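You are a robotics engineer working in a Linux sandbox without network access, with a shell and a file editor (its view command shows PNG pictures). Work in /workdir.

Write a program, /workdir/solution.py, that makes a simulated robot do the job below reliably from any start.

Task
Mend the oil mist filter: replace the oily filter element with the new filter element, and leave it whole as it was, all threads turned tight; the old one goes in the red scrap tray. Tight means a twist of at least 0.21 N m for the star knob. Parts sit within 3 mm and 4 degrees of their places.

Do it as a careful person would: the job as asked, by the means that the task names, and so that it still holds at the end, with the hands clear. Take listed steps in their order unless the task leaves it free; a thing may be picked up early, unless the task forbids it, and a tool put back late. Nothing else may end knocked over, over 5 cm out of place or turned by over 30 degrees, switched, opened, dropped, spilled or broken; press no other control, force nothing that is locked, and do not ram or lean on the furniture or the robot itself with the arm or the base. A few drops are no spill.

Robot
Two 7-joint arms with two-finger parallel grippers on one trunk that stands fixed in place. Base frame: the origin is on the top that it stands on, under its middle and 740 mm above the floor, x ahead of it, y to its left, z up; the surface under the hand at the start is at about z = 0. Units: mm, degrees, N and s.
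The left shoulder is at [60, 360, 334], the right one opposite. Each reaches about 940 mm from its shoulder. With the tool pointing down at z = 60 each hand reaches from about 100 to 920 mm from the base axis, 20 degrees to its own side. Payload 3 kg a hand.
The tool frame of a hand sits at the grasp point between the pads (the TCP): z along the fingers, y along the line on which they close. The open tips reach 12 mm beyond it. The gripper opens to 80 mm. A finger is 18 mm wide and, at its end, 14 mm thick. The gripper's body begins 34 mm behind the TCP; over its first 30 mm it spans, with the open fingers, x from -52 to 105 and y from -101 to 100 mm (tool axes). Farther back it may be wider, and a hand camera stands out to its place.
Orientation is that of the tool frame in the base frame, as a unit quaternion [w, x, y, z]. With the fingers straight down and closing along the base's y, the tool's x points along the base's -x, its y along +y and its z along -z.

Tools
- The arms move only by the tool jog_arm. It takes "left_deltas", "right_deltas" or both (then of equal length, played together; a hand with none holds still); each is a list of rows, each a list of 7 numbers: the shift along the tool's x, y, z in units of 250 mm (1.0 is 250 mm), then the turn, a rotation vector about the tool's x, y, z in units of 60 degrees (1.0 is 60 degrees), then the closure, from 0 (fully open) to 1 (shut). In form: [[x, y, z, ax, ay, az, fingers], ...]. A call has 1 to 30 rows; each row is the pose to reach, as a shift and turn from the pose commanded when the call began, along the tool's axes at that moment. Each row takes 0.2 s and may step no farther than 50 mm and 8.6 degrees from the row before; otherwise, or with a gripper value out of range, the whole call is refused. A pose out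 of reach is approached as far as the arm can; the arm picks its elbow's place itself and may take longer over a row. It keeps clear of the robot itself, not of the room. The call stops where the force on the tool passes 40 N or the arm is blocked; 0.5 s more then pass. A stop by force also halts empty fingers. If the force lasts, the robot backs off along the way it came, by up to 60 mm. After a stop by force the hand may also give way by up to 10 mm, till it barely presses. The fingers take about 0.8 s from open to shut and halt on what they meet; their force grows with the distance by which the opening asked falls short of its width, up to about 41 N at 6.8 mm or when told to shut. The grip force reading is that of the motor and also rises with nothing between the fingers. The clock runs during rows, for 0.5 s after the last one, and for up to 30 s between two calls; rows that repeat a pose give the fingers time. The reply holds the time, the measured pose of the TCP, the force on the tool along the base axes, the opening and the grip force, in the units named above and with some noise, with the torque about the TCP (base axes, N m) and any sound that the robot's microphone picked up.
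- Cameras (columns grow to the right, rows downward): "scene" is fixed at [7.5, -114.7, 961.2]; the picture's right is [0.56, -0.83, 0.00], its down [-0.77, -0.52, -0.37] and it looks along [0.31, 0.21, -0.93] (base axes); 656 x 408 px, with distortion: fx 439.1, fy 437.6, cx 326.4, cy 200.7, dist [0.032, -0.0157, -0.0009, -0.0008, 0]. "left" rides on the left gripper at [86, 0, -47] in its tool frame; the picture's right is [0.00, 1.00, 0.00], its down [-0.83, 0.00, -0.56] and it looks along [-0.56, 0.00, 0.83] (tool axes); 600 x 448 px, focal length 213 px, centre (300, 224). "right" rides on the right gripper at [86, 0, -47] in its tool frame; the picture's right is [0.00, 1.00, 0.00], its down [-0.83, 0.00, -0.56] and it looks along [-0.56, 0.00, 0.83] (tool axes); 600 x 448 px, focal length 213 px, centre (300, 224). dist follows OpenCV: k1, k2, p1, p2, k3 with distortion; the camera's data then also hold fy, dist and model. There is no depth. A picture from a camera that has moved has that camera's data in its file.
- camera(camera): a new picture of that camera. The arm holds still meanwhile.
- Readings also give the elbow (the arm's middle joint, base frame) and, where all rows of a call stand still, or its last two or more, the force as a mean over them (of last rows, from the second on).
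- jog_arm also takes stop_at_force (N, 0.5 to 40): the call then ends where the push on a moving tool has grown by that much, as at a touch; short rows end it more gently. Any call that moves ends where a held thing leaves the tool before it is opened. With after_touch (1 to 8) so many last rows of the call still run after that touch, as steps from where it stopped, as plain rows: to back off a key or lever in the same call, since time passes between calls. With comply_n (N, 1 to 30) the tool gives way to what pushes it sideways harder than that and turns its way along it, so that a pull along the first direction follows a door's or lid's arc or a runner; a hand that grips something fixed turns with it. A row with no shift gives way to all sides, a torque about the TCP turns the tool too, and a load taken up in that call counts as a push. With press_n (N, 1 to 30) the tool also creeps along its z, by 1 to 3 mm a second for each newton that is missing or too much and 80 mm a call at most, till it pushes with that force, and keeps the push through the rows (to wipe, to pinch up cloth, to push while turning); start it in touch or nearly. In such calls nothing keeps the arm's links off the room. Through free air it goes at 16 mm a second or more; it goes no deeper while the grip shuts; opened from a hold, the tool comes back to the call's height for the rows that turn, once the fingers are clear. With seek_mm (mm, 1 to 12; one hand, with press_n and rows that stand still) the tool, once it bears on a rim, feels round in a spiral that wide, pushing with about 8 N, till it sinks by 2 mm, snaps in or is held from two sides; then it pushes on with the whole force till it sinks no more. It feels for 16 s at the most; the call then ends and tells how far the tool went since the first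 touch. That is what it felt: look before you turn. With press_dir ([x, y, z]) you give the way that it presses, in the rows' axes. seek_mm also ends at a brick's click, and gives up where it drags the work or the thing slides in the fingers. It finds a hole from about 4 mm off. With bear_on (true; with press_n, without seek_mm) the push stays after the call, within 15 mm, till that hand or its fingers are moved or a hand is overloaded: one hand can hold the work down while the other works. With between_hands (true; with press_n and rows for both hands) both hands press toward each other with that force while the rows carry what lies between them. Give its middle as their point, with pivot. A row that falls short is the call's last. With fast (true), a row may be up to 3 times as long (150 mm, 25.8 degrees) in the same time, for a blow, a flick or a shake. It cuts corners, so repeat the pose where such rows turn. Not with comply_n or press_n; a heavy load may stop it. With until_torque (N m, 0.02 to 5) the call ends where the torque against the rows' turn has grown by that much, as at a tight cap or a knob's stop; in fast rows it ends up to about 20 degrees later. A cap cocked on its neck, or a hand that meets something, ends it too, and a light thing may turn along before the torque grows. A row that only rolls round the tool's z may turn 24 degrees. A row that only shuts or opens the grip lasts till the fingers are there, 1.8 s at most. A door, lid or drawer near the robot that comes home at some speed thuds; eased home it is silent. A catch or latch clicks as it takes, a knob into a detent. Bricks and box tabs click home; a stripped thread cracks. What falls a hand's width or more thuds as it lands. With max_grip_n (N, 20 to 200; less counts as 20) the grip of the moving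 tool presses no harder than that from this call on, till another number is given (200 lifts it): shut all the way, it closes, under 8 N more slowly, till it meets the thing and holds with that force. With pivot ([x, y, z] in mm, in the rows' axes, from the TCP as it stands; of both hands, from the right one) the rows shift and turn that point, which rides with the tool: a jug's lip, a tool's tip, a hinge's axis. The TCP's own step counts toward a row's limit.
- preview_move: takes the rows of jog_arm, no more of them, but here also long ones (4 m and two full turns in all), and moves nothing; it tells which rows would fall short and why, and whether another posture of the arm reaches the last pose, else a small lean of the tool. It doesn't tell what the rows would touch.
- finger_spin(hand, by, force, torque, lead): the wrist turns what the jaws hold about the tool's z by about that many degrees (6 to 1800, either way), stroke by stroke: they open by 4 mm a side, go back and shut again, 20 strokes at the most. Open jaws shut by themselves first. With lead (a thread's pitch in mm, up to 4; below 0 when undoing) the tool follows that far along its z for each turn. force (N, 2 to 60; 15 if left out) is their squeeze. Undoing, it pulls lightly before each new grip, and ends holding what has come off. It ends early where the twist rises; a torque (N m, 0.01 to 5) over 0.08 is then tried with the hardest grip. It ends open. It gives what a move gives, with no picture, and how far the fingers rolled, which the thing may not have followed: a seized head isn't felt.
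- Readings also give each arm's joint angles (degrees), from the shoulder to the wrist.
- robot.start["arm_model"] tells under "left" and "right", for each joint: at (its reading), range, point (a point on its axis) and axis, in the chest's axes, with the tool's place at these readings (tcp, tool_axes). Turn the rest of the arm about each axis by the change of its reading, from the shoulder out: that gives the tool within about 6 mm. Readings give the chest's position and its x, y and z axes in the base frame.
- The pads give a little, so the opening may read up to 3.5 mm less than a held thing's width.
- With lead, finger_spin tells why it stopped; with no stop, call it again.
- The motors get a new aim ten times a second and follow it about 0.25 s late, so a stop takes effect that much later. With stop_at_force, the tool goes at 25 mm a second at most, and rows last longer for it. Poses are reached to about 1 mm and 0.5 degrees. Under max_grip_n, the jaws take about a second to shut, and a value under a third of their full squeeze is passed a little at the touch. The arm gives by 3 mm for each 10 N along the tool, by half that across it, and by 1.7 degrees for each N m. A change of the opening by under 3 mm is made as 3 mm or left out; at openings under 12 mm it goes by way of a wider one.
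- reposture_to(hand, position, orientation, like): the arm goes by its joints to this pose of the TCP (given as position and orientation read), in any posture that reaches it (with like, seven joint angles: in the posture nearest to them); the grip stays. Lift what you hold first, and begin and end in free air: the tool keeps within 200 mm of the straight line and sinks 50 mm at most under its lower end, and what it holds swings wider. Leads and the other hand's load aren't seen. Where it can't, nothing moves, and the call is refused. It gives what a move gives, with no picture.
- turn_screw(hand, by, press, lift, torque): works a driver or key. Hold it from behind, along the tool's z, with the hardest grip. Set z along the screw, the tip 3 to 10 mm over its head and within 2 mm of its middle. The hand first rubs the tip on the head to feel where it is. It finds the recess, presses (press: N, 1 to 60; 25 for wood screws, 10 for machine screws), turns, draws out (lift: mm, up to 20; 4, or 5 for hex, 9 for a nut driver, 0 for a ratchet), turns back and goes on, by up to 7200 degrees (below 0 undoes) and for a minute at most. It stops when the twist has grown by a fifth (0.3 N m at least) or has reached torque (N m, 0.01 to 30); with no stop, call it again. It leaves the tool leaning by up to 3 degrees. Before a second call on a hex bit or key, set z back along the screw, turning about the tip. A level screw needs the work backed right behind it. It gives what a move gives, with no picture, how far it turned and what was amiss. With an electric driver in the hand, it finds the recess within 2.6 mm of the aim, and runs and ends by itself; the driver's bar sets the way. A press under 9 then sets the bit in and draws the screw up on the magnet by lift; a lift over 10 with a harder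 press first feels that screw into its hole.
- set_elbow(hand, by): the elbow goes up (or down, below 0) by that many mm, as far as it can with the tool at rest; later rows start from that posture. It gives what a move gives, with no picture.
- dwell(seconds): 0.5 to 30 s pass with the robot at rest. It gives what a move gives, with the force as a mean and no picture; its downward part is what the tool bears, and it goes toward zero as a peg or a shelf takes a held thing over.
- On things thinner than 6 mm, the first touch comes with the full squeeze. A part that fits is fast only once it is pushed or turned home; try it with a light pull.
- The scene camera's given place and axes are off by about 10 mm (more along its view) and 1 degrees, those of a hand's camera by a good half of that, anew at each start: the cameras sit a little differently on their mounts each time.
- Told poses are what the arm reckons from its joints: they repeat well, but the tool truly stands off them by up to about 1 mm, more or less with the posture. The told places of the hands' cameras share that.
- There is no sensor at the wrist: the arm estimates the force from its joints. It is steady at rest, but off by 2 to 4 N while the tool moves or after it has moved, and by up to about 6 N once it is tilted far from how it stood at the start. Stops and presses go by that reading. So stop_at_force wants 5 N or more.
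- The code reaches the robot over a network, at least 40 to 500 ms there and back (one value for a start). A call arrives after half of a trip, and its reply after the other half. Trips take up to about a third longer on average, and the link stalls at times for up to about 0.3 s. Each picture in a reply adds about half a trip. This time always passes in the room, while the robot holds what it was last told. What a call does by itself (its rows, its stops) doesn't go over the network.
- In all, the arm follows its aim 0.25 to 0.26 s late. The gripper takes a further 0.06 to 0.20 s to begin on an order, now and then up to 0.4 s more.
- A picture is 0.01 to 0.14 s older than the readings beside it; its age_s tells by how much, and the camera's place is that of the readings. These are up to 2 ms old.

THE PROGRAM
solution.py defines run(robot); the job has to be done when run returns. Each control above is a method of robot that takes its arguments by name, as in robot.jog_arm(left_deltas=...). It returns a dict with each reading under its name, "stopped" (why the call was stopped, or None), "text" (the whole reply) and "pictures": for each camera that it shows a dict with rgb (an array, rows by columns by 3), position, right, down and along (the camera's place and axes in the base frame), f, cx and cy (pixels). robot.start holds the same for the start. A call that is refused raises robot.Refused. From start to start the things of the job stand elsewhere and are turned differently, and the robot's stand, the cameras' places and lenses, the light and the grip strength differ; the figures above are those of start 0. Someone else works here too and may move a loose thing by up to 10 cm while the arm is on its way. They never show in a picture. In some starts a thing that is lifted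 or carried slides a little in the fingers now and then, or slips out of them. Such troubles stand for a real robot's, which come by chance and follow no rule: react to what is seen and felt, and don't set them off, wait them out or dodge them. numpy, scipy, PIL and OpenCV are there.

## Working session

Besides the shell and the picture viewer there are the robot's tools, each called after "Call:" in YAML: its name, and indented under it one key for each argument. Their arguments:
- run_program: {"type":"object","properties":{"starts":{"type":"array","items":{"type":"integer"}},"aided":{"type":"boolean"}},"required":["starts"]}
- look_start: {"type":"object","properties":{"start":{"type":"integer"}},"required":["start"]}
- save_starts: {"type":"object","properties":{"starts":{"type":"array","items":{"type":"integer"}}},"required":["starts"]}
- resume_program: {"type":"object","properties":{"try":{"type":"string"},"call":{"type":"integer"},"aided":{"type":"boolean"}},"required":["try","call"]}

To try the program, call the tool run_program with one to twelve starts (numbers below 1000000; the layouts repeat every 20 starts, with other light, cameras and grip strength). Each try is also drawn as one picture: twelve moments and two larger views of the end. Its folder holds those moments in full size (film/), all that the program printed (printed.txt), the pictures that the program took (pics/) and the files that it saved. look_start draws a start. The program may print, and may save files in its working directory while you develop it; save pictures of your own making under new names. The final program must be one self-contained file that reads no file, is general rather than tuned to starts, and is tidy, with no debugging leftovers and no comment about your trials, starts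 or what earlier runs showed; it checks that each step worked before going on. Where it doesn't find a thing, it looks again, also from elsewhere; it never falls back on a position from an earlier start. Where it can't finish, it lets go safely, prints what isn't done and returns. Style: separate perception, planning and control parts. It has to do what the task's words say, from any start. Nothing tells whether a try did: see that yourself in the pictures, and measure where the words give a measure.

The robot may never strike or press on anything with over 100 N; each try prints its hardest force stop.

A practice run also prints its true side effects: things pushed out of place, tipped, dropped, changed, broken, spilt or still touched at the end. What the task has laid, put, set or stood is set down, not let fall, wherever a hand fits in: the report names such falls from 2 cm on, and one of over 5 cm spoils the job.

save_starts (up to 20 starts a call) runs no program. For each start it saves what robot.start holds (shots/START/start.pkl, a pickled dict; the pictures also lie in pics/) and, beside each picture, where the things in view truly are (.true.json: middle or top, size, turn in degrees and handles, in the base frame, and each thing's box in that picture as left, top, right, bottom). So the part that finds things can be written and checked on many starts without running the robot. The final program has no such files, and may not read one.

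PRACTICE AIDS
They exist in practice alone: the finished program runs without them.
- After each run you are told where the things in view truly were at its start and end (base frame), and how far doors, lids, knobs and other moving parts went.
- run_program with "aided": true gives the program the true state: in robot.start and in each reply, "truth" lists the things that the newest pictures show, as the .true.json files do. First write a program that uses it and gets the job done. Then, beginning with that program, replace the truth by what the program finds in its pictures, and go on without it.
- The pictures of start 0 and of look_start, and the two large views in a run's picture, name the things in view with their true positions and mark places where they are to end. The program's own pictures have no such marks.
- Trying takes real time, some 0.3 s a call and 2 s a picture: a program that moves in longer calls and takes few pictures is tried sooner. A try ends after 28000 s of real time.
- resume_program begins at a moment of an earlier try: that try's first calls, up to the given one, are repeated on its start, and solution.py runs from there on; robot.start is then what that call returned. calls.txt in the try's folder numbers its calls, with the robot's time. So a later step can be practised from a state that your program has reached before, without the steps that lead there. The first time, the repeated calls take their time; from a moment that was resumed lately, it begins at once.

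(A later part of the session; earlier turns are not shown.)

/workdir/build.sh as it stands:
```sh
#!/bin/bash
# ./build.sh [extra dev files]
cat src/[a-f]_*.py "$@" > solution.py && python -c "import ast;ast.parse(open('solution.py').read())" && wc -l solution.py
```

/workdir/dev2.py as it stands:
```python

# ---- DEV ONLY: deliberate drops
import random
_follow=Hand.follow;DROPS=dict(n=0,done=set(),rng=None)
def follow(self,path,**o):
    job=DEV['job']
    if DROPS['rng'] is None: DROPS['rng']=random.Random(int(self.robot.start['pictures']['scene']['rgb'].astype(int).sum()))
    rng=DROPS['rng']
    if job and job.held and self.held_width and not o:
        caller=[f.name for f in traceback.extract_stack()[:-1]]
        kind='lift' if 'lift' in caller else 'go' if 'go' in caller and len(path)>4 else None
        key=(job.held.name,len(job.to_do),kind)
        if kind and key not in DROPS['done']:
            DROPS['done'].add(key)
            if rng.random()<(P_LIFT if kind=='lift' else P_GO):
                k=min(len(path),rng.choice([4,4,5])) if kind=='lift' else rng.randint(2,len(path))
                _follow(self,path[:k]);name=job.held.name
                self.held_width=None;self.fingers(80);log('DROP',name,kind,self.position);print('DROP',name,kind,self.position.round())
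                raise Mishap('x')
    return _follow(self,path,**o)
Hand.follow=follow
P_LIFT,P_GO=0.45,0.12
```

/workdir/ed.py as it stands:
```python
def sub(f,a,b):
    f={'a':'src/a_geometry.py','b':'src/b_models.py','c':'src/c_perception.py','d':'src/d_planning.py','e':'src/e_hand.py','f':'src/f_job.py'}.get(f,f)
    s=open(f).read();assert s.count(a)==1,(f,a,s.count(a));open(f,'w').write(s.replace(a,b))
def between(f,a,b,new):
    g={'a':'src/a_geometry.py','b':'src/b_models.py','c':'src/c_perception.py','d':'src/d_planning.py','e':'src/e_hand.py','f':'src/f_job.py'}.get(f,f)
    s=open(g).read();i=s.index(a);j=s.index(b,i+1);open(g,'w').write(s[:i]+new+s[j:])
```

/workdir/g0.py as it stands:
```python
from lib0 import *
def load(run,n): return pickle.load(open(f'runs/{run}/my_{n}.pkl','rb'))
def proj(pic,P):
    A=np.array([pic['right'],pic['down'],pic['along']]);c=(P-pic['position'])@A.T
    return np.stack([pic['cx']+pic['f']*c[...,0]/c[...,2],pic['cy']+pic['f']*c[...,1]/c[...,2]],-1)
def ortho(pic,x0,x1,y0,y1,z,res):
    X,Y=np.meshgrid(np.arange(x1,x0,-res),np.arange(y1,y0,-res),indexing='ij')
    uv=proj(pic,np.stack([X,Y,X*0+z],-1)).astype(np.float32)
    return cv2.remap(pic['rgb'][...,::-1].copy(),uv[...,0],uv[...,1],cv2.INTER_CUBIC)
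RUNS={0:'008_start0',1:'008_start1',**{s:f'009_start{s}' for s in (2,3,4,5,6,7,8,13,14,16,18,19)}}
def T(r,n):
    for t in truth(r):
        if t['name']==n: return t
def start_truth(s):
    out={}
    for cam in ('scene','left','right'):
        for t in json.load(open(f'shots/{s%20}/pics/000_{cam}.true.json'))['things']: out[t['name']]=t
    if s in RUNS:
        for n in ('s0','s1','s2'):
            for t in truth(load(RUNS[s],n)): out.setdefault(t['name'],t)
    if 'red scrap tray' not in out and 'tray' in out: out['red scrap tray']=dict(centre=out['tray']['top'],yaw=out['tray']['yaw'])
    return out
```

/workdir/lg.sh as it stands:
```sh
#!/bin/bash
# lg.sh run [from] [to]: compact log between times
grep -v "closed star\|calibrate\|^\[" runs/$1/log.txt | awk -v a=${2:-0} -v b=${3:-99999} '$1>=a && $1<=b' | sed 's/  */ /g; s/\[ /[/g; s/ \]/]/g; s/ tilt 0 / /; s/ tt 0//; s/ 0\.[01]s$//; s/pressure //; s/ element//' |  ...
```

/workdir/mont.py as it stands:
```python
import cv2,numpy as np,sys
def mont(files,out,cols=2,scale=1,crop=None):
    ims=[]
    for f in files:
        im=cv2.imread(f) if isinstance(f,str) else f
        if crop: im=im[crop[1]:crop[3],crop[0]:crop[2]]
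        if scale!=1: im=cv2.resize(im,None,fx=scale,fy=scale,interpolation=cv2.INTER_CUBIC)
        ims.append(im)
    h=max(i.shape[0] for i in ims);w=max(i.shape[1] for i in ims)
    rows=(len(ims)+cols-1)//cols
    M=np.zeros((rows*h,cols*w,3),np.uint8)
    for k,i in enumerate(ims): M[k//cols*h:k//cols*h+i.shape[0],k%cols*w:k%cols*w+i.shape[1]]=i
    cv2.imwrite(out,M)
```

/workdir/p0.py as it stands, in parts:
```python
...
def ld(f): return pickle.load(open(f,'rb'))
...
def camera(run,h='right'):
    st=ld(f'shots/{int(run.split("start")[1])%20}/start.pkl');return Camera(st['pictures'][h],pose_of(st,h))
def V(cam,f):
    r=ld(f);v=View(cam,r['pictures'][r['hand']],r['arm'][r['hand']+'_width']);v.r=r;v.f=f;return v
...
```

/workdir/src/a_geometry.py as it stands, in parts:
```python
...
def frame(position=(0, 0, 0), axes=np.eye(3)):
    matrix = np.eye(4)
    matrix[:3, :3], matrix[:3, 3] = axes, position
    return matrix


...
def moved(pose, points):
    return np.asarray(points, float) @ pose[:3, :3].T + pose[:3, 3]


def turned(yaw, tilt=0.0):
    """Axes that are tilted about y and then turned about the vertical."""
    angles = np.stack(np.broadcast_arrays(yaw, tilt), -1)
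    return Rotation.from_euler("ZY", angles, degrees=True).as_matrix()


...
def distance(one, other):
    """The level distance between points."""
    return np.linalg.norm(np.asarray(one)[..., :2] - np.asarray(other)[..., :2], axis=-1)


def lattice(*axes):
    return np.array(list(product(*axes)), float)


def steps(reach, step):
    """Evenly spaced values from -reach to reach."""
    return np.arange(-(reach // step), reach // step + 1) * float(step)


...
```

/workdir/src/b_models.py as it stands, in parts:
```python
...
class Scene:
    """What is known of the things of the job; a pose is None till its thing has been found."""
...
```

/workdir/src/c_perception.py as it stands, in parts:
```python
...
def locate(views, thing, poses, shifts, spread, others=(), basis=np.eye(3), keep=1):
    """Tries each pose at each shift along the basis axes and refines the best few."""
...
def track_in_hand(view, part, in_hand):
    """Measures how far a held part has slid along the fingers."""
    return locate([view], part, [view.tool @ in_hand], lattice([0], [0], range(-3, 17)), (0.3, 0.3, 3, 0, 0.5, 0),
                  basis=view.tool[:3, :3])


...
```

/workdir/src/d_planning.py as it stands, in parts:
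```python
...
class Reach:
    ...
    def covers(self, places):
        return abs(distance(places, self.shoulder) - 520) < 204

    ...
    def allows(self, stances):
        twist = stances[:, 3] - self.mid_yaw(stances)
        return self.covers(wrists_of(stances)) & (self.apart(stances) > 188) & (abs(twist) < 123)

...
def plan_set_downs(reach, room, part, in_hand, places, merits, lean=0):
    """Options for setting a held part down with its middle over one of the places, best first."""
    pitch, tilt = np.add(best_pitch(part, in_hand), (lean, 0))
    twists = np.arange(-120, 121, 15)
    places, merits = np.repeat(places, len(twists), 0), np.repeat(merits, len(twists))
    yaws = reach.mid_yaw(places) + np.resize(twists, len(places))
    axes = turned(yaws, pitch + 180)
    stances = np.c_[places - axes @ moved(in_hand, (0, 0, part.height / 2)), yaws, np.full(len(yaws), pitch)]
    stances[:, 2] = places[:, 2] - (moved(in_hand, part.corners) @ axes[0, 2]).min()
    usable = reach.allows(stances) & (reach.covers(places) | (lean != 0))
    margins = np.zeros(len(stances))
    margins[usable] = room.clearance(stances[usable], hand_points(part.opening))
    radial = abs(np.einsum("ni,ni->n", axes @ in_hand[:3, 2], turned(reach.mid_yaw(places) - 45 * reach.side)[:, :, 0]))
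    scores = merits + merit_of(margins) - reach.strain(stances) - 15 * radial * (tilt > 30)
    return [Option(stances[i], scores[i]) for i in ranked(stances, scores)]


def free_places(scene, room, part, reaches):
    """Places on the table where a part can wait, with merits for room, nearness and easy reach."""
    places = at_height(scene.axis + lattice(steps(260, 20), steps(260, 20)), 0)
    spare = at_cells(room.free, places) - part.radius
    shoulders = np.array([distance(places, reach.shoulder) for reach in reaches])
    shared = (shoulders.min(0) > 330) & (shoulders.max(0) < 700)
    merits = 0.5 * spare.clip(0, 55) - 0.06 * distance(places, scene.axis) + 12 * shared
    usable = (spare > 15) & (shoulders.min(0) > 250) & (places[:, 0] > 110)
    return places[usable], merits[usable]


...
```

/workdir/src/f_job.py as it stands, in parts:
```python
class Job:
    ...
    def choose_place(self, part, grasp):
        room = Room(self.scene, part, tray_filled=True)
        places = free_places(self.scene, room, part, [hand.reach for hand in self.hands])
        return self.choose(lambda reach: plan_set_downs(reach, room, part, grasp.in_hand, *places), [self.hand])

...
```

```bash
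cd /workdir; cat > /tmp/e.py <<'E'
from ed import *
sub('d','usable = reach.allows(stances) & (reach.covers(places) | (lean != 0))','usable = reach.allows(stances)')
sub('d','def free_places(scene, room, part, reaches):','def free_places(scene, room, part, reach):')
sub('d','np.array([distance(places, reach.shoulder) for reach in reaches])','np.array([distance(places, reach.shoulder * (1, side)) for side in (-1, 1)])')
sub('d','usable = (spare > 15) & (shoulders','usable = (spare > 15) & reach.covers(places) & (shoulders')
sub('f','free_places(self.scene, room, part, [hand.reach for hand in self.hands])','free_places(self.scene, room, part, self.hand.reach)')
E
PYTHONPATH=. python /tmp/e.py; ./build.sh dev.py
```

```text
1536 solution.py
```

Call:
run_program:
  starts: [5,6,14,15,17,19]
  aided: true

```text
start 5: the program ran to its end; ended at 844 s after 448 calls; force stops 0; side effects: none; picture: runs/029_start5/film.png
truly, at the start (base frame, mm): new filter element middle [171.0, -122.0, 28.0], turned -160.0 degrees; pressure disc middle [310.0, -100.0, 95.0], turned -90.0 degrees; filter dome middle [310.0, -100.0, 72.0], turned -90.0 degrees; star knob middle [310.0, -100.0, 122.0], turned -90.0 degrees; oily filter element middle [310.0, -100.0, 62.0], turned -90.0 degrees; tray top [252.0, -298.0, 4.0], turned -80.0 degrees; filter leaflet middle [615.0, -125.0, 133.0], turned -93.0 degrees; yellow sensor middle [420.0, -632.0, 46.0], turned -90.0 degrees; adapter flange middle [335.0, -575.0, 15.0], turned -90.0 degrees; vent stopper middle [420.0, -692.0, 24.0], turned -90.0 degrees; sensor stand middle [420.0, -660.0, 11.0], turned -90.0 degrees; centring ring middle [245.0, -580.0, 5.0], turned -90.0 degrees
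truly, at the end (base frame, mm): new filter element middle [310.0, -100.0, 62.0], turned -147.0 degrees; pressure disc middle [310.0, -100.0, 95.0], turned 122.0 degrees; filter dome middle [309.0, -100.0, 72.0], turned -52.0 degrees; star knob middle [310.0, -100.0, 122.0], turned 139.0 degrees; oily filter element middle [247.0, -298.0, 32.0], turned -103.0 degrees; tray top [252.0, -298.0, 4.0], turned -80.0 degrees; red scrap tray middle [252.0, -298.0, 14.0], turned -80.0 degrees; filter leaflet middle [615.0, -125.0, 133.0], turned -93.0 degrees; yellow sensor middle [420.0, -632.0, 46.0], turned -90.0 degrees; adapter flange middle [335.0, -575.0, 15.0], turned -90.0 degrees; centring ring middle [245.0, -580.0, 5.0], turned -90.0 degrees; vent stopper middle [420.0, -692.0, 24.0], turned -90.0 degrees; sensor stand middle [420.0, -660.0, 11.0], turned -90.0 degrees
The dome: it slipped out of the fingers.
tighten -0.0 True
cpu 18

start 6: the program ran to its end; ended at 968 s after 517 calls; force stops 0; side effects: none; picture: runs/029_start6/film.png
truly, at the start (base frame, mm): new filter element middle [164.0, 195.0, 28.0], turned -46.0 degrees; pressure disc middle [260.0, 100.0, 95.0], turned -90.0 degrees; filter dome middle [260.0, 100.0, 72.0], turned -90.0 degrees; star knob middle [260.0, 100.0, 122.0], turned -90.0 degrees; oily filter element middle [260.0, 100.0, 62.0], turned -90.0 degrees; tray top [149.0, -49.0, 4.0], turned -62.0 degrees; filter leaflet middle [524.0, 59.0, 133.0], turned -96.0 degrees
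truly, at the end (base frame, mm): new filter element middle [260.0, 100.0, 62.0], turned -39.0 degrees; pressure disc middle [259.0, 100.0, 95.0], turned -97.0 degrees; filter dome middle [260.0, 101.0, 72.0], turned -84.0 degrees; star knob middle [260.0, 100.0, 122.0], turned 121.0 degrees; oily filter element middle [150.0, -50.0, 32.0], turned -68.0 degrees; tray top [149.0, -49.0, 4.0], turned -62.0 degrees; filter leaflet middle [524.0, 59.0, 133.0], turned -96.0 degrees; red scrap tray middle [149.0, -49.0, 14.0], turned -62.0 degrees
The star knob: it is not where it was expected.
tighten -0.2 True
cpu 23

start 14: the program ran to its end; ended at 762 s after 432 calls; force stops 0; side effects: none; picture: runs/029_start14/film.png
truly, at the start (base frame, mm): new filter element middle [130.0, 67.0, 28.0], turned -55.0 degrees; filter dome middle [260.0, -50.0, 72.0], turned -90.0 degrees; star knob middle [260.0, -50.0, 122.0], turned -90.0 degrees; oily filter element middle [260.0, -50.0, 62.0], turned -90.0 degrees; tray top [196.0, -245.0, 4.0], turned -81.0 degrees; filter leaflet middle [453.0, -45.0, 133.0], turned -93.0 degrees; yellow sensor middle [370.0, -582.0, 46.0], turned -90.0 degrees
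truly, at the end (base frame, mm): new filter element middle [260.0, -50.0, 62.0], turned -28.0 degrees; filter dome middle [260.0, -50.0, 72.0], turned -89.0 degrees; star knob middle [260.0, -50.0, 122.0], turned 110.0 degrees; oily filter element middle [211.0, -233.0, 32.0], turned -102.0 degrees; tray top [196.0, -245.0, 4.0], turned -81.0 degrees; filter leaflet middle [453.0, -45.0, 133.0], turned -93.0 degrees; red scrap tray middle [196.0, -245.0, 14.0], turned -81.0 degrees
tighten -0.01 True
cpu 12

start 15: the program ran to its end; ended at 704 s after 394 calls; force stops 0; side effects: none; picture: runs/029_start15/film.png
truly, at the start (base frame, mm): new filter element middle [342.0, 266.0, 28.0], turned -14.0 degrees; pressure disc middle [310.0, 100.0, 95.0], turned -90.0 degrees; filter dome middle [310.0, 100.0, 72.0], turned -90.0 degrees; star knob middle [310.0, 100.0, 122.0], turned -90.0 degrees; oily filter element middle [310.0, 100.0, 62.0], turned -90.0 degrees; filter leaflet middle [536.0, -12.0, 133.0], turned -72.0 degrees
truly, at the end (base frame, mm): new filter element middle [310.0, 101.0, 62.0], turned -12.0 degrees; pressure disc middle [310.0, 100.0, 95.0], turned -54.0 degrees; filter dome middle [309.0, 101.0, 72.0], turned -88.0 degrees; star knob middle [310.0, 100.0, 122.0], turned 107.0 degrees; oily filter element middle [218.0, -71.0, 32.0], turned 30.0 degrees; tray top [205.0, -93.0, 4.0], turned -122.0 degrees; filter leaflet middle [536.0, -12.0, 133.0], turned -72.0 degrees; red scrap tray middle [205.0, -93.0, 14.0], turned -122.0 degrees
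tighten -0.05 True
cpu 11

start 17: the program ran to its end; ended at 735 s after 404 calls; force stops 0; side effects: none; picture: runs/029_start17/film.png
truly, at the start (base frame, mm): new filter element middle [240.0, 143.0, 28.0], turned -111.0 degrees; filter dome middle [310.0, 50.0, 72.0], turned -90.0 degrees; star knob middle [310.0, 50.0, 122.0], turned -90.0 degrees; oily filter element middle [310.0, 50.0, 62.0], turned -90.0 degrees; tray top [230.0, -125.0, 4.0], turned -92.0 degrees; filter leaflet middle [551.0, -83.0, 133.0], turned -93.0 degrees; yellow sensor middle [420.0, -482.0, 46.0], turned -90.0 degrees
truly, at the end (base frame, mm): new filter element middle [310.0, 50.0, 62.0], turned -97.0 degrees; pressure disc middle [310.0, 50.0, 95.0], turned -99.0 degrees; filter dome middle [310.0, 51.0, 72.0], turned -91.0 degrees; star knob middle [310.0, 50.0, 122.0], turned -151.0 degrees; oily filter element middle [250.0, -103.0, 32.0], turned -95.0 degrees; tray top [230.0, -125.0, 4.0], turned -92.0 degrees; filter leaflet middle [551.0, -83.0, 133.0], turned -93.0 degrees; red scrap tray middle [230.0, -125.0, 14.0], turned -92.0 degrees
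tighten -0.06 True
cpu 12

start 19: the program ran to its end; ended at 790 s after 403 calls; force stops 0; side effects: none; picture: runs/029_start19/film.png
truly, at the start (base frame, mm): new filter element middle [220.0, 158.0, 28.0], turned 49.0 degrees; pressure disc middle [310.0, 50.0, 95.0], turned -90.0 degrees; filter dome middle [310.0, 50.0, 72.0], turned -90.0 degrees; star knob middle [310.0, 50.0, 122.0], turned -90.0 degrees; oily filter element middle [310.0, 50.0, 62.0], turned -90.0 degrees; tray top [181.0, -93.0, 4.0], turned -68.0 degrees; filter leaflet middle [552.0, 153.0, 133.0], turned -71.0 degrees
truly, at the end (base frame, mm): new filter element middle [311.0, 50.0, 62.0], turned 32.0 degrees; pressure disc middle [311.0, 50.0, 95.0], turned -89.0 degrees; filter dome middle [310.0, 50.0, 72.0], turned -85.0 degrees; star knob middle [310.0, 50.0, 122.0], turned 112.0 degrees; oily filter element middle [189.0, -65.0, 32.0], turned -82.0 degrees; tray top [181.0, -93.0, 4.0], turned -68.0 degrees; filter leaflet middle [552.0, 153.0, 133.0], turned -71.0 degrees; red scrap tray middle [181.0, -93.0, 14.0], turned -68.0 degrees
tighten -0.11 True
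cpu 12
```

```bash
cd /workdir; ./lg.sh 029_start6 | grep -n "knob\|choose" | tail -32; ./lg.sh 029_start5 | grep -i -B3 -A12 "find_anyhow" | head -50
```

```text
11:156 #22 track_on_rod star knob sup 0.49 ev 19 [260.1 100.3 121.8] err [0.1 0.3 -0.2]
13:317 choose right [300.1 -59.3 19. 21.4 0.] 54
15:338 #23 track star knob sup 0.55 ev 16 [300.8 -59.3 13.] err [0.8 0.7 0.]
19:355 choose right [360.1 220.7 66. 2.7 0.] 47
25:390 choose right [340.1 -159.3 22. 35.6 0.] 48
28:408 choose right [149.4 -49.2 59. 134. 0.] 26
33:428 choose right [149.4 -49.2 59. 134. 0.] 26
39:444 choose right [163. 192.7 55. 105. 0.] 16 43 True
47:491 choose right [340.6 -159.4 22. 45. 0.] 25 16.5 True
60:573 choose right [359.8 220.6 66. 0. 0.] 24 57.5 True
66:601 choose right [360.1 220.7 66. 2.7 0.] 47
69:618 choose right [360.4 220.8 66. 0. 0.] 24 57.5 True
77:662 choose right [300.8 -59.3 19. 135. 0.] 25 31.5 True
78:669 #48 track star knob sup 0.55 ev 16 [300.5 -58.6 13.] err [0.5 1.4 0.]
79:675 #49 track star knob sup 0.06 ev -17 [288.9 -68.4 13.] err [-42.1 42.6 0.]
80:703 #52 track_on_rod star knob sup 0.07 ev -38 [259.5 100.5 142.2] err [-71.5 211.5 129.2]
81:703 #52 find_anyhow star knob sup 0.63 ev 44 [332.5 -110.5 13.] err [1.5 0.5 0.] 3.5s
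82:736 #55 track_on_rod star knob sup 0.05 ev -11 [260.1 100.7 138.6] err [-70.9 211.7 125.6]
83:736 #55 find_anyhow star knob sup 0.67 ev 48 [331.8 -110.6 13.] err [0.8 0.4 0.] 4.1s
84:736 choose right [331.8 -110.6 19. 15. 0.] 25 31.5 True
85:753 #56 track star knob sup 0.59 ev 18 [332. -110.8 13.] err [1. 0.2 0.]
86:759 #57 track star knob sup 0.45 ev 15 [331.1 -111.3 13.] err [0.1 -0.3 0.]
88:782 #58 track_in_hand star knob sup 0.60 ev 29 [260.2 101.4 159.] err [-0.8 -0.6 0.]
96:964 #59 track_on_rod star knob sup 0.42 ev 13 [260.5 100.3 122.4] err [0.5 0.3 0.4]
343 straighten 20.0 10.4 1
354 straighten -21.7 -11.4 1
354 #24 track_on_rod dome sup 0.74 ev 167 [311.1 -99.7 71.6] err [0.1 0.3 -0.4]
354 #24 find_anyhow dome sup 0.74 ev 167 [311.1 -99.7 71.6] err [0.1 0.3 -0.4] 4.8s
363 #25 track_on_rod dome sup 0.76 ev 78 [310.9 -99.7 72.] err [-0.1 0.3 0.]
369 feel 100.0 False [309.9 -99.7 99.7] [0.8, 1.0, -0.6]
371 closed dome 57.8 [309.9 -99.7 99.8] 18.1
374 choose right [190. 20.3 66. 116.1 0.] 55
383 feel 54.0 True [190.2 20.5 65.5] [0.4, 2.0, -0.2]
389 straighten 19.3 7.6 1
389 #26 track dome sup 0.87 ev 81 [190.7 20.1 38.] err [0.7 0.1 0.]
393 #27 track_on_rod disc sup 0.63 ev 47 [310. -99.3 95.1] err [0. 0.7 0.1]
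399 feel 107.0 False [310. -99.8 106.9] [1.4, 1.0, 0.7]
404 closed disc 17.2 [310. -99.8 106.8] 30.9
406 choose right [390. -239.7 22. 20. 0.] 55
416 feel 10.0 True [390. -239.5 21.7] [1.8, -0.1, -0.4]
```

View /workdir/runs/029_start6/film.png

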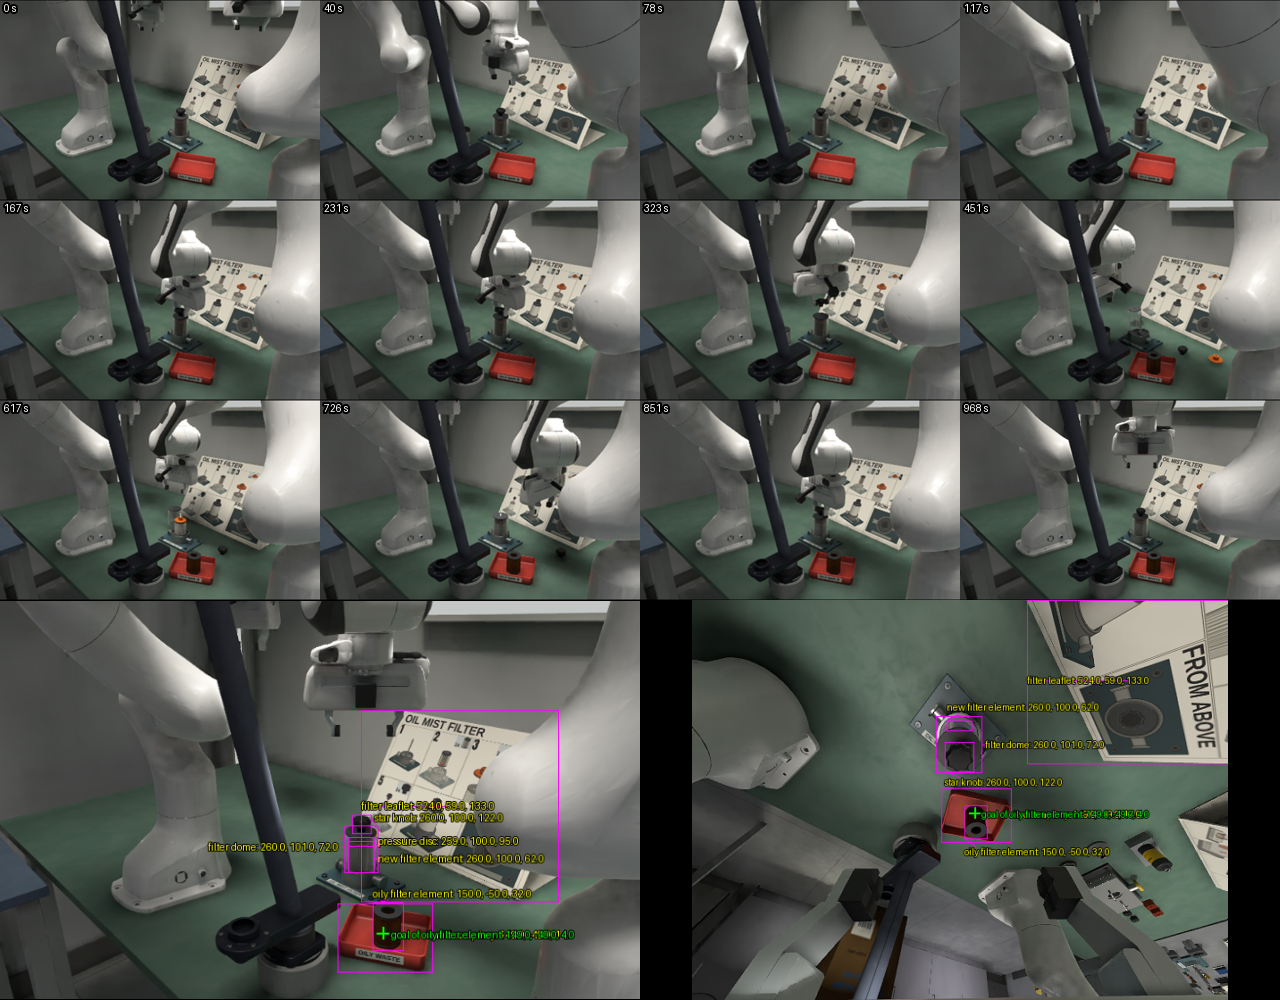

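```bash
cd /workdir; ./lg.sh 029_start6 485 665; for s in 5 6 14 15 17 19; do grep -h "track_in_hand" runs/029_start$s/log.txt | cut -c1-120; done
```

```text
487 feel 84 True [260.5 101.1 88.8] [-1.3, 0.8, 1.0]
491 #35 track_on_rod new sup 0.66 ev 64 [260.8 101.7 61.1] err [-0.2 0.7 -0.9]
491 choose right [340.6 -159.4 22. 45. 0.] 25 16.5 True
500 #36 track disc sup 0.76 ev 48 [340.5 -159.5 10.] err [0.5 0.5 0.]
506 #37 track disc sup 0.72 ev 62 [340.6 -159.1 10.] err [0.6 0.9 0.]
514 feel 22.0 False [340.3 -159.8 22.3] [0.7, 0.9, -0.3]
518 closed disc 16.6 [340.3 -159.8 22.3] 35.3
526 #38 track_in_hand disc sup 0.72 ev 44 [260. 101.2 156.4] err [1. 0.2 1.4] tt 1
534 feel 102 True [261. 100.8 140.3] [-1.4, -1.3, 0.6]
541 feel 102 True [261.5 100.6 141.] [1.6, -1.8, -0.3]
549 feel 102 True [261.3 102.4 142.] [1.5, -2.0, -0.4]
556 feel 102 True [259.5 103.4 142.] [0.3, -0.3, 0.3]
560 feel 102 True [259.1 100.7 140.6] [0.2, -0.1, 0.7]
569 feel 102 True [259.6 100.1 107.5] [0.7, -1.3, -0.3]
573 #39 track_on_rod disc sup 0.65 ev 50 [260. 100.6 95.3] err [1. 0.6 0.3]
573 choose right [359.8 220.6 66. 0. 0.] 24 57.5 True
583 #40 track dome sup 0.76 ev 68 [359.2 220.4 38.] err [0.2 0.4 0.]
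587 #41 track dome sup 0.79 ev 97 [359.5 220.9 38.] err [0.5 0.9 0.]
591 feel 66.0 False [358.9 220.6 65.9] [-0.7, 2.0, -1.8]
594 closed dome 57.8 [358.8 220.4 65.6] 17.0
601 #42 track_in_hand dome sup 0.19 ev -20 [260.4 100.8 186.8] err [1.4 -0.2 2.8]
601 choose right [360.1 220.7 66. 2.7 0.] 47
612 feel 54.0 True [359.9 221.1 65.7] [0.1, 0.2, 2.7]
618 #43 track dome sup 0.76 ev 69 [360.4 220.8 38.] err [0.4 -0.2 0.]
618 choose right [360.4 220.8 66. 0. 0.] 24 57.5 True
622 #44 track dome sup 0.76 ev 68 [360.7 221.1 38.] err [0.7 0.1 0.]
627 #45 track dome sup 0.80 ev 98 [360.7 221. 38.] err [0.7 -0. 0.]
634 feel 66.0 False [360.4 220.9 66.1] [1.2, 0.7, -0.4]
637 closed dome 57.4 [360.5 220.9 65.8] 17.6
644 #46 track_in_hand dome sup 0.72 ev 89 [260. 100.7 184.7] err [0. -0.3 0.7]
659 feel 95 True [260.1 101. 99.7] [1.3, -0.3, 0.2]
662 #47 track_on_rod dome sup 0.78 ev 84 [260.3 101.4 71.8] err [0.3 0.4 -0.2]
662 choose right [300.8 -59.3 19. 135. 0.] 25 31.5 True
522 #35 track_in_hand new element sup 0.76 ev 116 [ 308.2 -102.1  172.7] tilt 0 err [-0.8 -2.1 -0.3] tt 0 0.0s
574 #39 track_in_hand pressure disc sup 0.72 ev 43 [ 308.4 -102.9  155.9] tilt 0 err [-0.6 -1.9 -0.1] tt 0 0.0s
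618 #43 track_in_hand dome sup 0.73 ev 88 [ 308.6 -102.1  183.1] tilt 0 err [-1.4 -2.1  0.1] tt 0 0.0s
665 #47 track_in_hand star knob sup 0.63 ev 30 [ 309.5 -100.7  159.3] tilt 0 err [0.5 0.3 0.3] tt 0 0.0s
473 #34 track_in_hand new element sup 0.69 ev 105 [260.5 101.  173.7] tilt 0 err [-0.5  1.   0.7] tt 0 0.0s
526 #38 track_in_hand pressure disc sup 0.72 ev 44 [260.  101.2 156.4] tilt 0 err [1.  0.2 1.4] tt 1 0.0s
601 #42 track_in_hand dome sup 0.19 ev -20 [260.4 100.8 186.8] tilt 0 err [ 1.4 -0.2  2.8] tt 0 0.0s
644 #46 track_in_hand dome sup 0.72 ev 89 [260.  100.7 184.7] tilt 0 err [ 0.  -0.3  0.7] tt 0 0.0s
782 #58 track_in_hand star knob sup 0.60 ev 29 [260.2 101.4 159. ] tilt 0 err [-0.8 -0.6  0. ] tt 0 0.0s
477 #34 track_in_hand new element sup 0.70 ev 90 [258.6 -49.7 174.5] tilt 0 err [-0.4  0.3  0.5] tt 0 0.0s
522 #38 track_in_hand pressure disc sup 0.73 ev 40 [259.  -49.5 155.4] tilt 0 err [ 0.   1.5 -0.6] tt 0 0.0s
557 #42 track_in_hand dome sup 0.73 ev 67 [259.5 -50.3 183.7] tilt 0 err [-0.5  0.7  0.7] tt 0 0.0s
609 #46 track_in_hand star knob sup 0.54 ev 22 [259.8 -50.3 160.3] tilt 0 err [0.8 0.7 1.3] tt 0 0.0s
427 #31 track_in_hand new element sup 0.70 ev 103 [310.1 101.2 173.4] tilt 0 err [0.1 0.2 0.4] tt 0 0.0s
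474 #35 track_in_hand pressure disc sup 0.75 ev 46 [309.9 101.  155.3] tilt 0 err [-0.1  2.   0.3] tt 0 0.0s
508 #39 track_in_hand dome sup 0.77 ev 97 [309.7 100.9 183.2] tilt 0 err [-0.3 -0.1  0.2] tt 0 0.0s
559 #43 track_in_hand star knob sup 0.59 ev 28 [309.8 100.3 159.3] tilt 0 err [-0.2 -0.7  0.3] tt 0 0.0s
422 #31 track_in_hand new element sup 0.67 ev 95 [309.8  50.  173.9] tilt 0 err [-0.2 -0.  -0.1] tt 0 0.0s
472 #35 track_in_hand pressure disc sup 0.79 ev 49 [309.9  50.8 156.1] tilt 0 err [-0.1  0.8  0.1] tt 0 0.0s
507 #39 track_in_hand dome sup 0.76 ev 92 [310.1  49.8 184.4] tilt 0 err [ 0.1 -0.2  0.4] tt 0 0.0s
558 #43 track_in_hand star knob sup 0.61 ev 30 [310.1  50.6 159.3] tilt 1 err [ 0.1 -0.4  0.3] tt 0 0.0s
456 #31 track_in_hand new element sup 0.70 ev 99 [310.2  50.3 173.4] tilt 0 err [0.2 0.3 0.4] tt 0 0.0s
507 #35 track_in_hand pressure disc sup 0.72 ev 41 [309.8  50.6 156.4] tilt 0 err [-0.2  0.6  0.4] tt 0 0.0s
548 #39 track_in_hand dome sup 0.76 ev 90 [309.7  50.3 184.1] tilt 0 err [-0.3 -0.7  0.1] tt 0 0.0s
599 #43 track_in_hand star knob sup 0.64 ev 31 [310.4  50.2 159.5] tilt 0 err [-0.6 -0.8  0.5] tt 0 0.0s
```

```bash
cd /workdir; for s in 6 5 14; do grep "calibrate" runs/029_start$s/log.txt | cut -c1-120; grep "closed star" runs/029_start$s/log.txt | sed -n '1,4p;11,15p' | cut -c1-100; done
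```

```text
47 #5 calibrate filter sup 0.80 ev 202 [259.3 100.3  67.5] tilt 0 0.1s
60 #9 calibrate filter sup 0.81 ev 820 [260.4  99.6  67.5] tilt 0 0.3s
140 #17 calibrate filter sup 0.75 ev 183 [260.1 100.8  67.5] tilt 0 0.1s
153 #21 calibrate filter sup 0.77 ev 759 [260.1 100.7  67.5] tilt 0 0.4s
166 closed star knob 31.7 [260.1 100.5 127.9] 34.0
183 closed star knob 31.7 [260.3 100.4 128.7] 33.0
198 closed star knob 31.7 [260.1 100.2 128.8] 34.5
214 closed star knob 31.7 [260.4 100.3 129.6] 34.1
770 closed star knob 31.7 [ 332.7 -110.6   18.9] 34.4
[-240 -0.23]832 closed star knob 31.4 [260.2 100.3 133.9] 34.3
[-240 -0.23]846 closed star knob 31.4 [260.2 100.4 133. ] 34.3
[-240 -0.12]863 closed star knob 31.4 [260.4 100.4 132.3] 34.3
[-240 -0.21]877 closed star knob 31.4 [260.1 100.3 131.3] 34.1
44 #5 calibrate filter sup 0.80 ev 208 [ 309.1 -100.5   67.5] tilt 0 0.1s
57 #9 calibrate filter sup 0.81 ev 837 [ 309.3 -100.8   67.5] tilt 0 0.3s
127 #14 calibrate filter sup 0.82 ev 202 [310.1 -99.6  67.5] tilt 0 0.1s
141 #18 calibrate filter sup 0.82 ev 811 [310.  -99.7  67.5] tilt 0 0.3s
154 closed star knob 32.2 [310.4 -99.9 127.7] 29.8
171 closed star knob 32.2 [310.1 -99.7 128.3] 30.1
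186 closed star knob 32.2 [310.1 -99.7 129.1] 30.4
201 closed star knob 32.2 [310.2 -99.8 130.1] 30.4
657 closed star knob 31.5 [310.   39.5  18.8] 30.3
[-240 0.10]700 closed star knob 31.5 [ 309.3 -100.2  132.9] 30.2
[-240 0.02]715 closed star knob 31.2 [ 309.2 -100.3  132.6] 30.5
[-240 -0.04]733 closed star knob 31.2 [ 309.  -100.5  131.8] 30.2
[-240 -0.09]749 closed star knob 31.2 [ 309.4 -100.2  130.9] 30.5
41 #5 calibrate filter sup 0.78 ev 204 [259.5 -49.   67.5] tilt 0 0.1s
52 #9 calibrate filter sup 0.82 ev 886 [260.  -49.   67.5] tilt 0 0.3s
125 #17 calibrate filter sup 0.77 ev 189 [259.7 -49.9  67.5] tilt 0 0.1s
136 #21 calibrate filter sup 0.80 ev 743 [259.7 -50.   67.5] tilt 0 0.2s
148 closed star knob 31.3 [259.7 -49.9 128. ] 33.9
164 closed star knob 31.6 [259.4 -49.9 128.9] 33.8
178 closed star knob 31.6 [259.7 -49.9 129. ] 34.2
192 closed star knob 31.6 [259.4 -49.7 129.8] 33.8
595 closed star knob 32.2 [279.5 110.1  18.9] 34.4
[-240 0.17]626 closed star knob 31.9 [259.8 -50.3 133.5] 34.0
[-240 -0.13]639 closed star knob 31.9 [259.9 -50.1 133.2] 34.1
[-240 -0.10]656 closed star knob 31.9 [259.9 -50.  132.9] 34.7
[-240 0.06]672 closed star knob 31.9 [259.7 -50.1 131.6] 34.3
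```

```bash
cd /workdir; cat > q6.py <<'E'
exec(open('p0.py').read())
run='029_start6'
ims=[]
for n in ('038','042','046'):
    f=glob.glob(f'runs/{run}/my_{n}*.pkl')[0];r=ld(f);ims.append(r['pictures'][r['hand']]['rgb'][100:448,120:480,::-1]);print(r['pictures'][r['hand']].get('age_s'),[t for t in r['truth'] if t['name'] in('filter dome','pressure disc')],r['arm']['right_position'],r['arm']['right_width'])
cv2.imwrite('v/a.png',np.hstack(ims))
E
python q6.py
```

```text
0.101 [{'name': 'pressure disc', 'centre': [259.0, 101.0, 155.0], 'size': [44.0, 42.0, 20.0], 'yaw': -100.0, 'tilt': 1, 'foot_top_z': [145.0, 165.0]}, {'name': 'filter dome', 'centre': [359.0, 220.0, 38.0], 'size': [58.0, 58.0, 76.0], 'yaw': 161.0, 'tilt': 0, 'foot_top_z': [0.0, 76.0]}] [259.6, 100.9, 167.8] 16.5
0.098 [{'name': 'pressure disc', 'centre': [259.0, 100.0, 95.0], 'size': [44.0, 42.0, 20.0], 'yaw': -97.0, 'tilt': 0, 'foot_top_z': [85.0, 105.0]}, {'name': 'filter dome', 'centre': [259.0, 101.0, 184.0], 'size': [58.0, 58.0, 76.0], 'yaw': -88.0, 'tilt': 0, 'foot_top_z': [146.0, 222.0]}] [259.9, 100.7, 211.9] 57.8
0.076 [{'name': 'pressure disc', 'centre': [259.0, 100.0, 95.0], 'size': [44.0, 42.0, 20.0], 'yaw': -97.0, 'tilt': 0, 'foot_top_z': [85.0, 105.0]}, {'name': 'filter dome', 'centre': [260.0, 101.0, 184.0], 'size': [58.0, 58.0, 76.0], 'yaw': -85.0, 'tilt': 0, 'foot_top_z': [146.0, 222.0]}] [259.8, 100.6, 211.7] 57.4
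```

View /workdir/v/a.png

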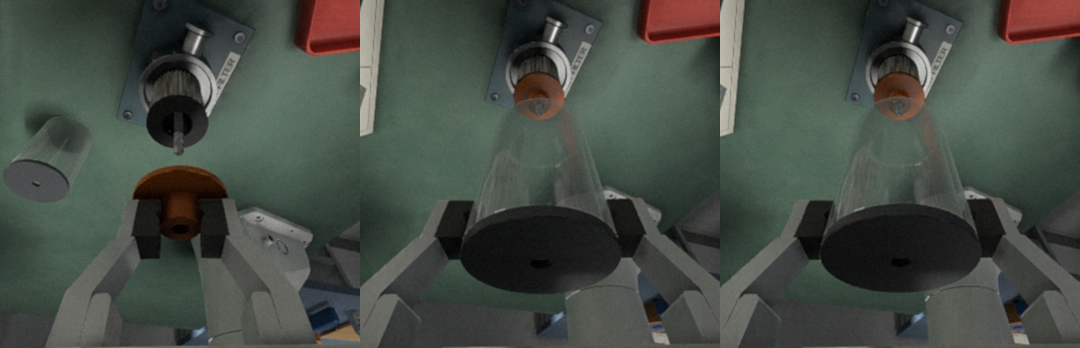

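```bash
cd /workdir; cat > p6.py <<'E'
exec(open('p0.py').read())
sc=Scene();N={'star knob':sc.knob,'filter dome':sc.dome,'pressure disc':sc.disc,'new filter element':sc.new}
rows=[]
for f in sorted(glob.glob('runs/02[2-9]_start*/my_*_insert.pkl')):
    run=f.split('/')[1];r=ld(f);cam=camera(run,r['hand']);cam.mount=r['mount'];cam.told=r['told'];v=V(cam,f)
    held=[t for t in r['truth'] if t['name'] in N and t.get('centre',[0,0,0])[2]>135]
    if not held: continue
    t=held[0];p=N[t['name']];ih=frame((0,0,p.grip[0]),turned(0,180));out=[]
    for xs,sp in (([0],0.3),([-1,0,1],0.3),([-1.4,-0.7,0,0.7,1.4],0.3),([-1,0,1],0.6)):
        fit=locate([v],p,[v.tool@ih],lattice(xs,[0],range(-3,17)),(sp,0.3,3,0,0.5,0),basis=v.tool[:3,:3])
        out+=[fit.support,moved(fit.pose,(0,0,p.height/2))[2]-t['centre'][2]]
    rows.append((t['name'],out))
for n in N:
    a=np.array([o for m,o in rows if m==n]);np.set_printoptions(precision=2)
    print(n,len(a),'\n min',a.min(0),'\n max',a.max(0),'\n sd ',a.std(0),'\n mean',a.mean(0))
E
python p6.py
```

```text
star knob 23 
 min [ 0.45 -0.6   0.49 -0.6   0.41 -1.29  0.51 -0.67] 
 max [0.65 1.26 0.67 1.66 0.67 1.19 0.67 1.46] 
 sd  [0.05 0.45 0.05 0.51 0.06 0.58 0.04 0.48] 
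 mean [0.58 0.47 0.59 0.34 0.59 0.2  0.6  0.19]
filter dome 24 
 min [ 0.19 -0.02  0.55 -0.36  0.38 -0.24  0.54 -0.15] 
 max [0.85 2.81 0.85 1.38 0.85 2.7  0.86 1.61] 
 sd  [0.12 0.64 0.06 0.4  0.09 0.58 0.06 0.39] 
 mean [0.7  0.73 0.72 0.6  0.7  0.64 0.73 0.63]
pressure disc 23 
 min [ 0.62 -0.55  0.47 -0.87  0.4  -1.01  0.71 -0.93] 
 max [0.83 2.06 0.83 3.32 0.83 4.08 0.83 1.96] 
 sd  [0.04 0.72 0.08 1.21 0.12 1.45 0.03 0.73] 
 mean [0.73 0.69 0.71 0.65 0.67 1.02 0.75 0.06]
new filter element 25 
 min [ 0.64 -0.32  0.65 -0.36  0.57 -0.44  0.66 -0.44] 
 max [0.76 1.02 0.75 1.02 0.76 1.82 0.74 0.69] 
 sd  [0.03 0.35 0.03 0.4  0.04 0.57 0.02 0.33] 
 mean [0.69 0.35 0.69 0.36 0.69 0.33 0.7  0.19]
```

```bash
cd /workdir; cat > /tmp/e.py <<'E'
from ed import *
sub('c','''    return locate([view], part, [view.tool @ in_hand], lattice([0], [0], range(-3, 17)), (0.3, 0.3, 3, 0, 0.5, 0),
                  basis=view.tool[:3, :3])''','''    return locate([view], part, [view.tool @ in_hand], lattice(steps(1, 1), [0], range(-3, 17)),
                  (0.6, 0.3, 3, 0, 0.5, 0), basis=view.tool[:3, :3])''')
E
PYTHONPATH=. python /tmp/e.py; cat > dev3.py <<'E'

# ---- DEV ONLY: force the leaning set-down in the tray
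_psd=plan_set_downs
def plan_set_downs(reach, room, part, in_hand, places, merits, lean=None):
    return [] if lean==0 else _psd(reach, room, part, in_hand, places, merits, lean or 0)
E
./build.sh dev.py dev3.py
```

```text
1541 solution.py
```

Call:
run_program:
  starts: [34,38,25]
  aided: true

```text
start 34: the program ran to its end; ended at 811 s after 426 calls; force stops 1, the hardest at 40 N; side effects: none; picture: runs/030_start34/film.png
truly, at the start (base frame, mm): new filter element middle [130.0, 67.0, 28.0], turned -55.0 degrees; filter dome middle [260.0, -50.0, 72.0], turned -90.0 degrees; star knob middle [260.0, -50.0, 122.0], turned -90.0 degrees; oily filter element middle [260.0, -50.0, 62.0], turned -90.0 degrees; tray top [196.0, -245.0, 4.0], turned -81.0 degrees; filter leaflet middle [453.0, -45.0, 133.0], turned -93.0 degrees; yellow sensor middle [370.0, -582.0, 46.0], turned -90.0 degrees
truly, at the end (base frame, mm): new filter element middle [260.0, -50.0, 62.0], turned -178.0 degrees; filter dome middle [260.0, -49.0, 72.0], turned -85.0 degrees; star knob middle [260.0, -50.0, 122.0], turned 106.0 degrees; oily filter element middle [177.0, -239.0, 32.0], turned 17.0 degrees; tray top [196.0, -245.0, 4.0], turned -81.0 degrees; filter leaflet middle [453.0, -45.0, 133.0], turned -93.0 degrees; red scrap tray middle [196.0, -245.0, 14.0], turned -81.0 degrees
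The oily element: it is not where it was expected.
tighten -0.03 True
cpu 20

start 38: the program ran to its end; ended at 771 s after 463 calls; force stops 0; side effects: none; picture: runs/030_start38/film.png
truly, at the start (base frame, mm): new filter element middle [230.0, 82.0, 28.0], turned 135.0 degrees; pressure disc middle [210.0, -50.0, 95.0], turned -90.0 degrees; filter dome middle [210.0, -50.0, 72.0], turned -90.0 degrees; star knob middle [210.0, -50.0, 122.0], turned -90.0 degrees; oily filter element middle [210.0, -50.0, 62.0], turned -90.0 degrees; tray top [72.0, -161.0, 4.0], turned -89.0 degrees; filter leaflet middle [473.0, 18.0, 133.0], turned -81.0 degrees; yellow sensor middle [320.0, -582.0, 46.0], turned -90.0 degrees; sensor stand middle [320.0, -610.0, 11.0], turned -90.0 degrees; vent stopper middle [320.0, -642.0, 24.0], turned -90.0 degrees; sensor leaflet middle [509.0, -770.0, 133.0], turned -90.0 degrees
truly, at the end (base frame, mm): new filter element middle [211.0, -50.0, 62.0], turned 126.0 degrees; pressure disc middle [210.0, -50.0, 95.0], turned -168.0 degrees; filter dome middle [209.0, -50.0, 72.0], turned -111.0 degrees; star knob middle [210.0, -50.0, 122.0], turned 111.0 degrees; oily filter element middle [58.0, -172.0, 32.0], turned -113.0 degrees; tray top [72.0, -161.0, 4.0], turned -89.0 degrees; filter leaflet middle [473.0, 18.0, 133.0], turned -81.0 degrees; red scrap tray middle [72.0, -161.0, 14.0], turned -89.0 degrees
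tighten 0.1 True
cpu 15

start 25: the program ran to its end; ended at 823 s after 418 calls; force stops 0; side effects: none; picture: runs/030_start25/film.png
truly, at the start (base frame, mm): new filter element middle [171.0, -122.0, 28.0], turned -160.0 degrees; pressure disc middle [310.0, -100.0, 95.0], turned -90.0 degrees; filter dome middle [310.0, -100.0, 72.0], turned -90.0 degrees; star knob middle [310.0, -100.0, 122.0], turned -90.0 degrees; oily filter element middle [310.0, -100.0, 62.0], turned -90.0 degrees; tray top [252.0, -298.0, 4.0], turned -80.0 degrees; filter leaflet middle [615.0, -125.0, 133.0], turned -93.0 degrees; yellow sensor middle [420.0, -632.0, 46.0], turned -90.0 degrees; adapter flange middle [335.0, -575.0, 15.0], turned -90.0 degrees; centring ring middle [245.0, -580.0, 5.0], turned -90.0 degrees; vent stopper middle [420.0, -692.0, 24.0], turned -90.0 degrees; sensor stand middle [420.0, -660.0, 11.0], turned -90.0 degrees
truly, at the end (base frame, mm): new filter element middle [310.0, -100.0, 62.0], turned -152.0 degrees; pressure disc middle [310.0, -99.0, 95.0], turned -132.0 degrees; filter dome middle [309.0, -100.0, 72.0], turned -52.0 degrees; star knob middle [310.0, -100.0, 122.0], turned 143.0 degrees; oily filter element middle [246.0, -280.0, 32.0], turned -151.0 degrees; tray top [252.0, -298.0, 4.0], turned -80.0 degrees; red scrap tray middle [252.0, -298.0, 14.0], turned -80.0 degrees; filter leaflet middle [615.0, -125.0, 133.0], turned -93.0 degrees; yellow sensor middle [420.0, -632.0, 46.0], turned -90.0 degrees; adapter flange middle [335.0, -575.0, 15.0], turned -90.0 degrees; centring ring middle [245.0, -580.0, 5.0], turned -90.0 degrees; vent stopper middle [420.0, -692.0, 24.0], turned -90.0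 degrees; sensor stand middle [420.0, -660.0, 11.0], turned -90.0 degrees
The oily element: it is not where it was expected.
tighten 0.02 True
cpu 20
```

```bash
cd /workdir; grep -n "  stop" runs/030_start34/log.txt | cut -c1-330; ./lg.sh 030_start34 340 480
```

```text
33:331   stop right stopped in row 11 (right hand): the force on the tool passed its limit at 40 N (the readin [119.6 -29.4  65.9] goal [119.7 -30.   54.  154.7   0. ] [0.14, 0.16, -0.06] []
102:794   stop right stopped in row 3 (right hand): the torque grew by the amount asked; the commanded pose is  [260.2 -49.9 128. ] goal [259.7 -50.  127.9 -17.8   0. ] [0.44, 0.4, -0.31] []
341 #23 track_on_rod disc sup 0.65 ev 47 [260. -49.5 94.5] err [-0. 0.5 -0.5]
347 feel 107.0 False [259.2 -49.4 107.] [0.8, -2.5, 2.5]
352 closed disc 16.7 [259.3 -49.4 106.8] 36.5
354 choose right [279.7 210. 22. 113.9 0.] 38
364 feel 10.0 True [279.8 210.5 21.9] [-0.6, -0.4, 2.2]
370 #24 track disc sup 0.71 ev 42 [280.1 210.4 10.] err [0.1 0.4 0.]
370 choose right None
385 straighten -28.2 -11.2 2
394 straighten 30.6 17.7 1
394 choose left [206.6 -242.4 63.1 -2.3 25.] 24
398 #25 track_on_rod oily sup 0.71 ev 75 [260.1 -49.9 60.7] err [0.1 0.1 -1.3]
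404 feel 89.0 False [260.4 -49.4 89.1] [0.1, -0.4, -0.1]
407 closed oily 42.4 [260.3 -49.4 89.1] 34.8
410 choose left None
410 choose left [206.6 -242.4 63.1 -2.3 25.] 24
418 straighten 28.1 17.5 1
418 #26 track scrap tray sup 0.92 ev 96 [196.2 -244.1 14.] err [0.2 0.9 0.]
420 #27 track scrap tray sup 0.93 ev 112 [196.4 -243.9 14.] err [0.4 1.1 0.]
424 feel 51.1 True [206.7 -242.8 63.2] [-0.6, -1.5, 1.8]
430 #28 track oily sup 0.20 ev -9 [188.1 -232. 32.] err [11.1 7. 0.]
460 #31 track_on_rod oily sup 0.00 ev -87 [260.9 -49.4 72.9] err [83.9 189.6 40.9]
460 #31 find_anyhow oily sup 0.86 ev 201 [177.1 -238.2 32.] err [0.1 0.8 0.] 6.4s
```

```bash
cd /workdir; sed -i 's/str(s.reading\[.stopped.\])\[:90\]/str(s.reading["stopped"])[:220]/' dev.py; ./build.sh dev.py dev2.py
```

```text
1558 solution.py
```

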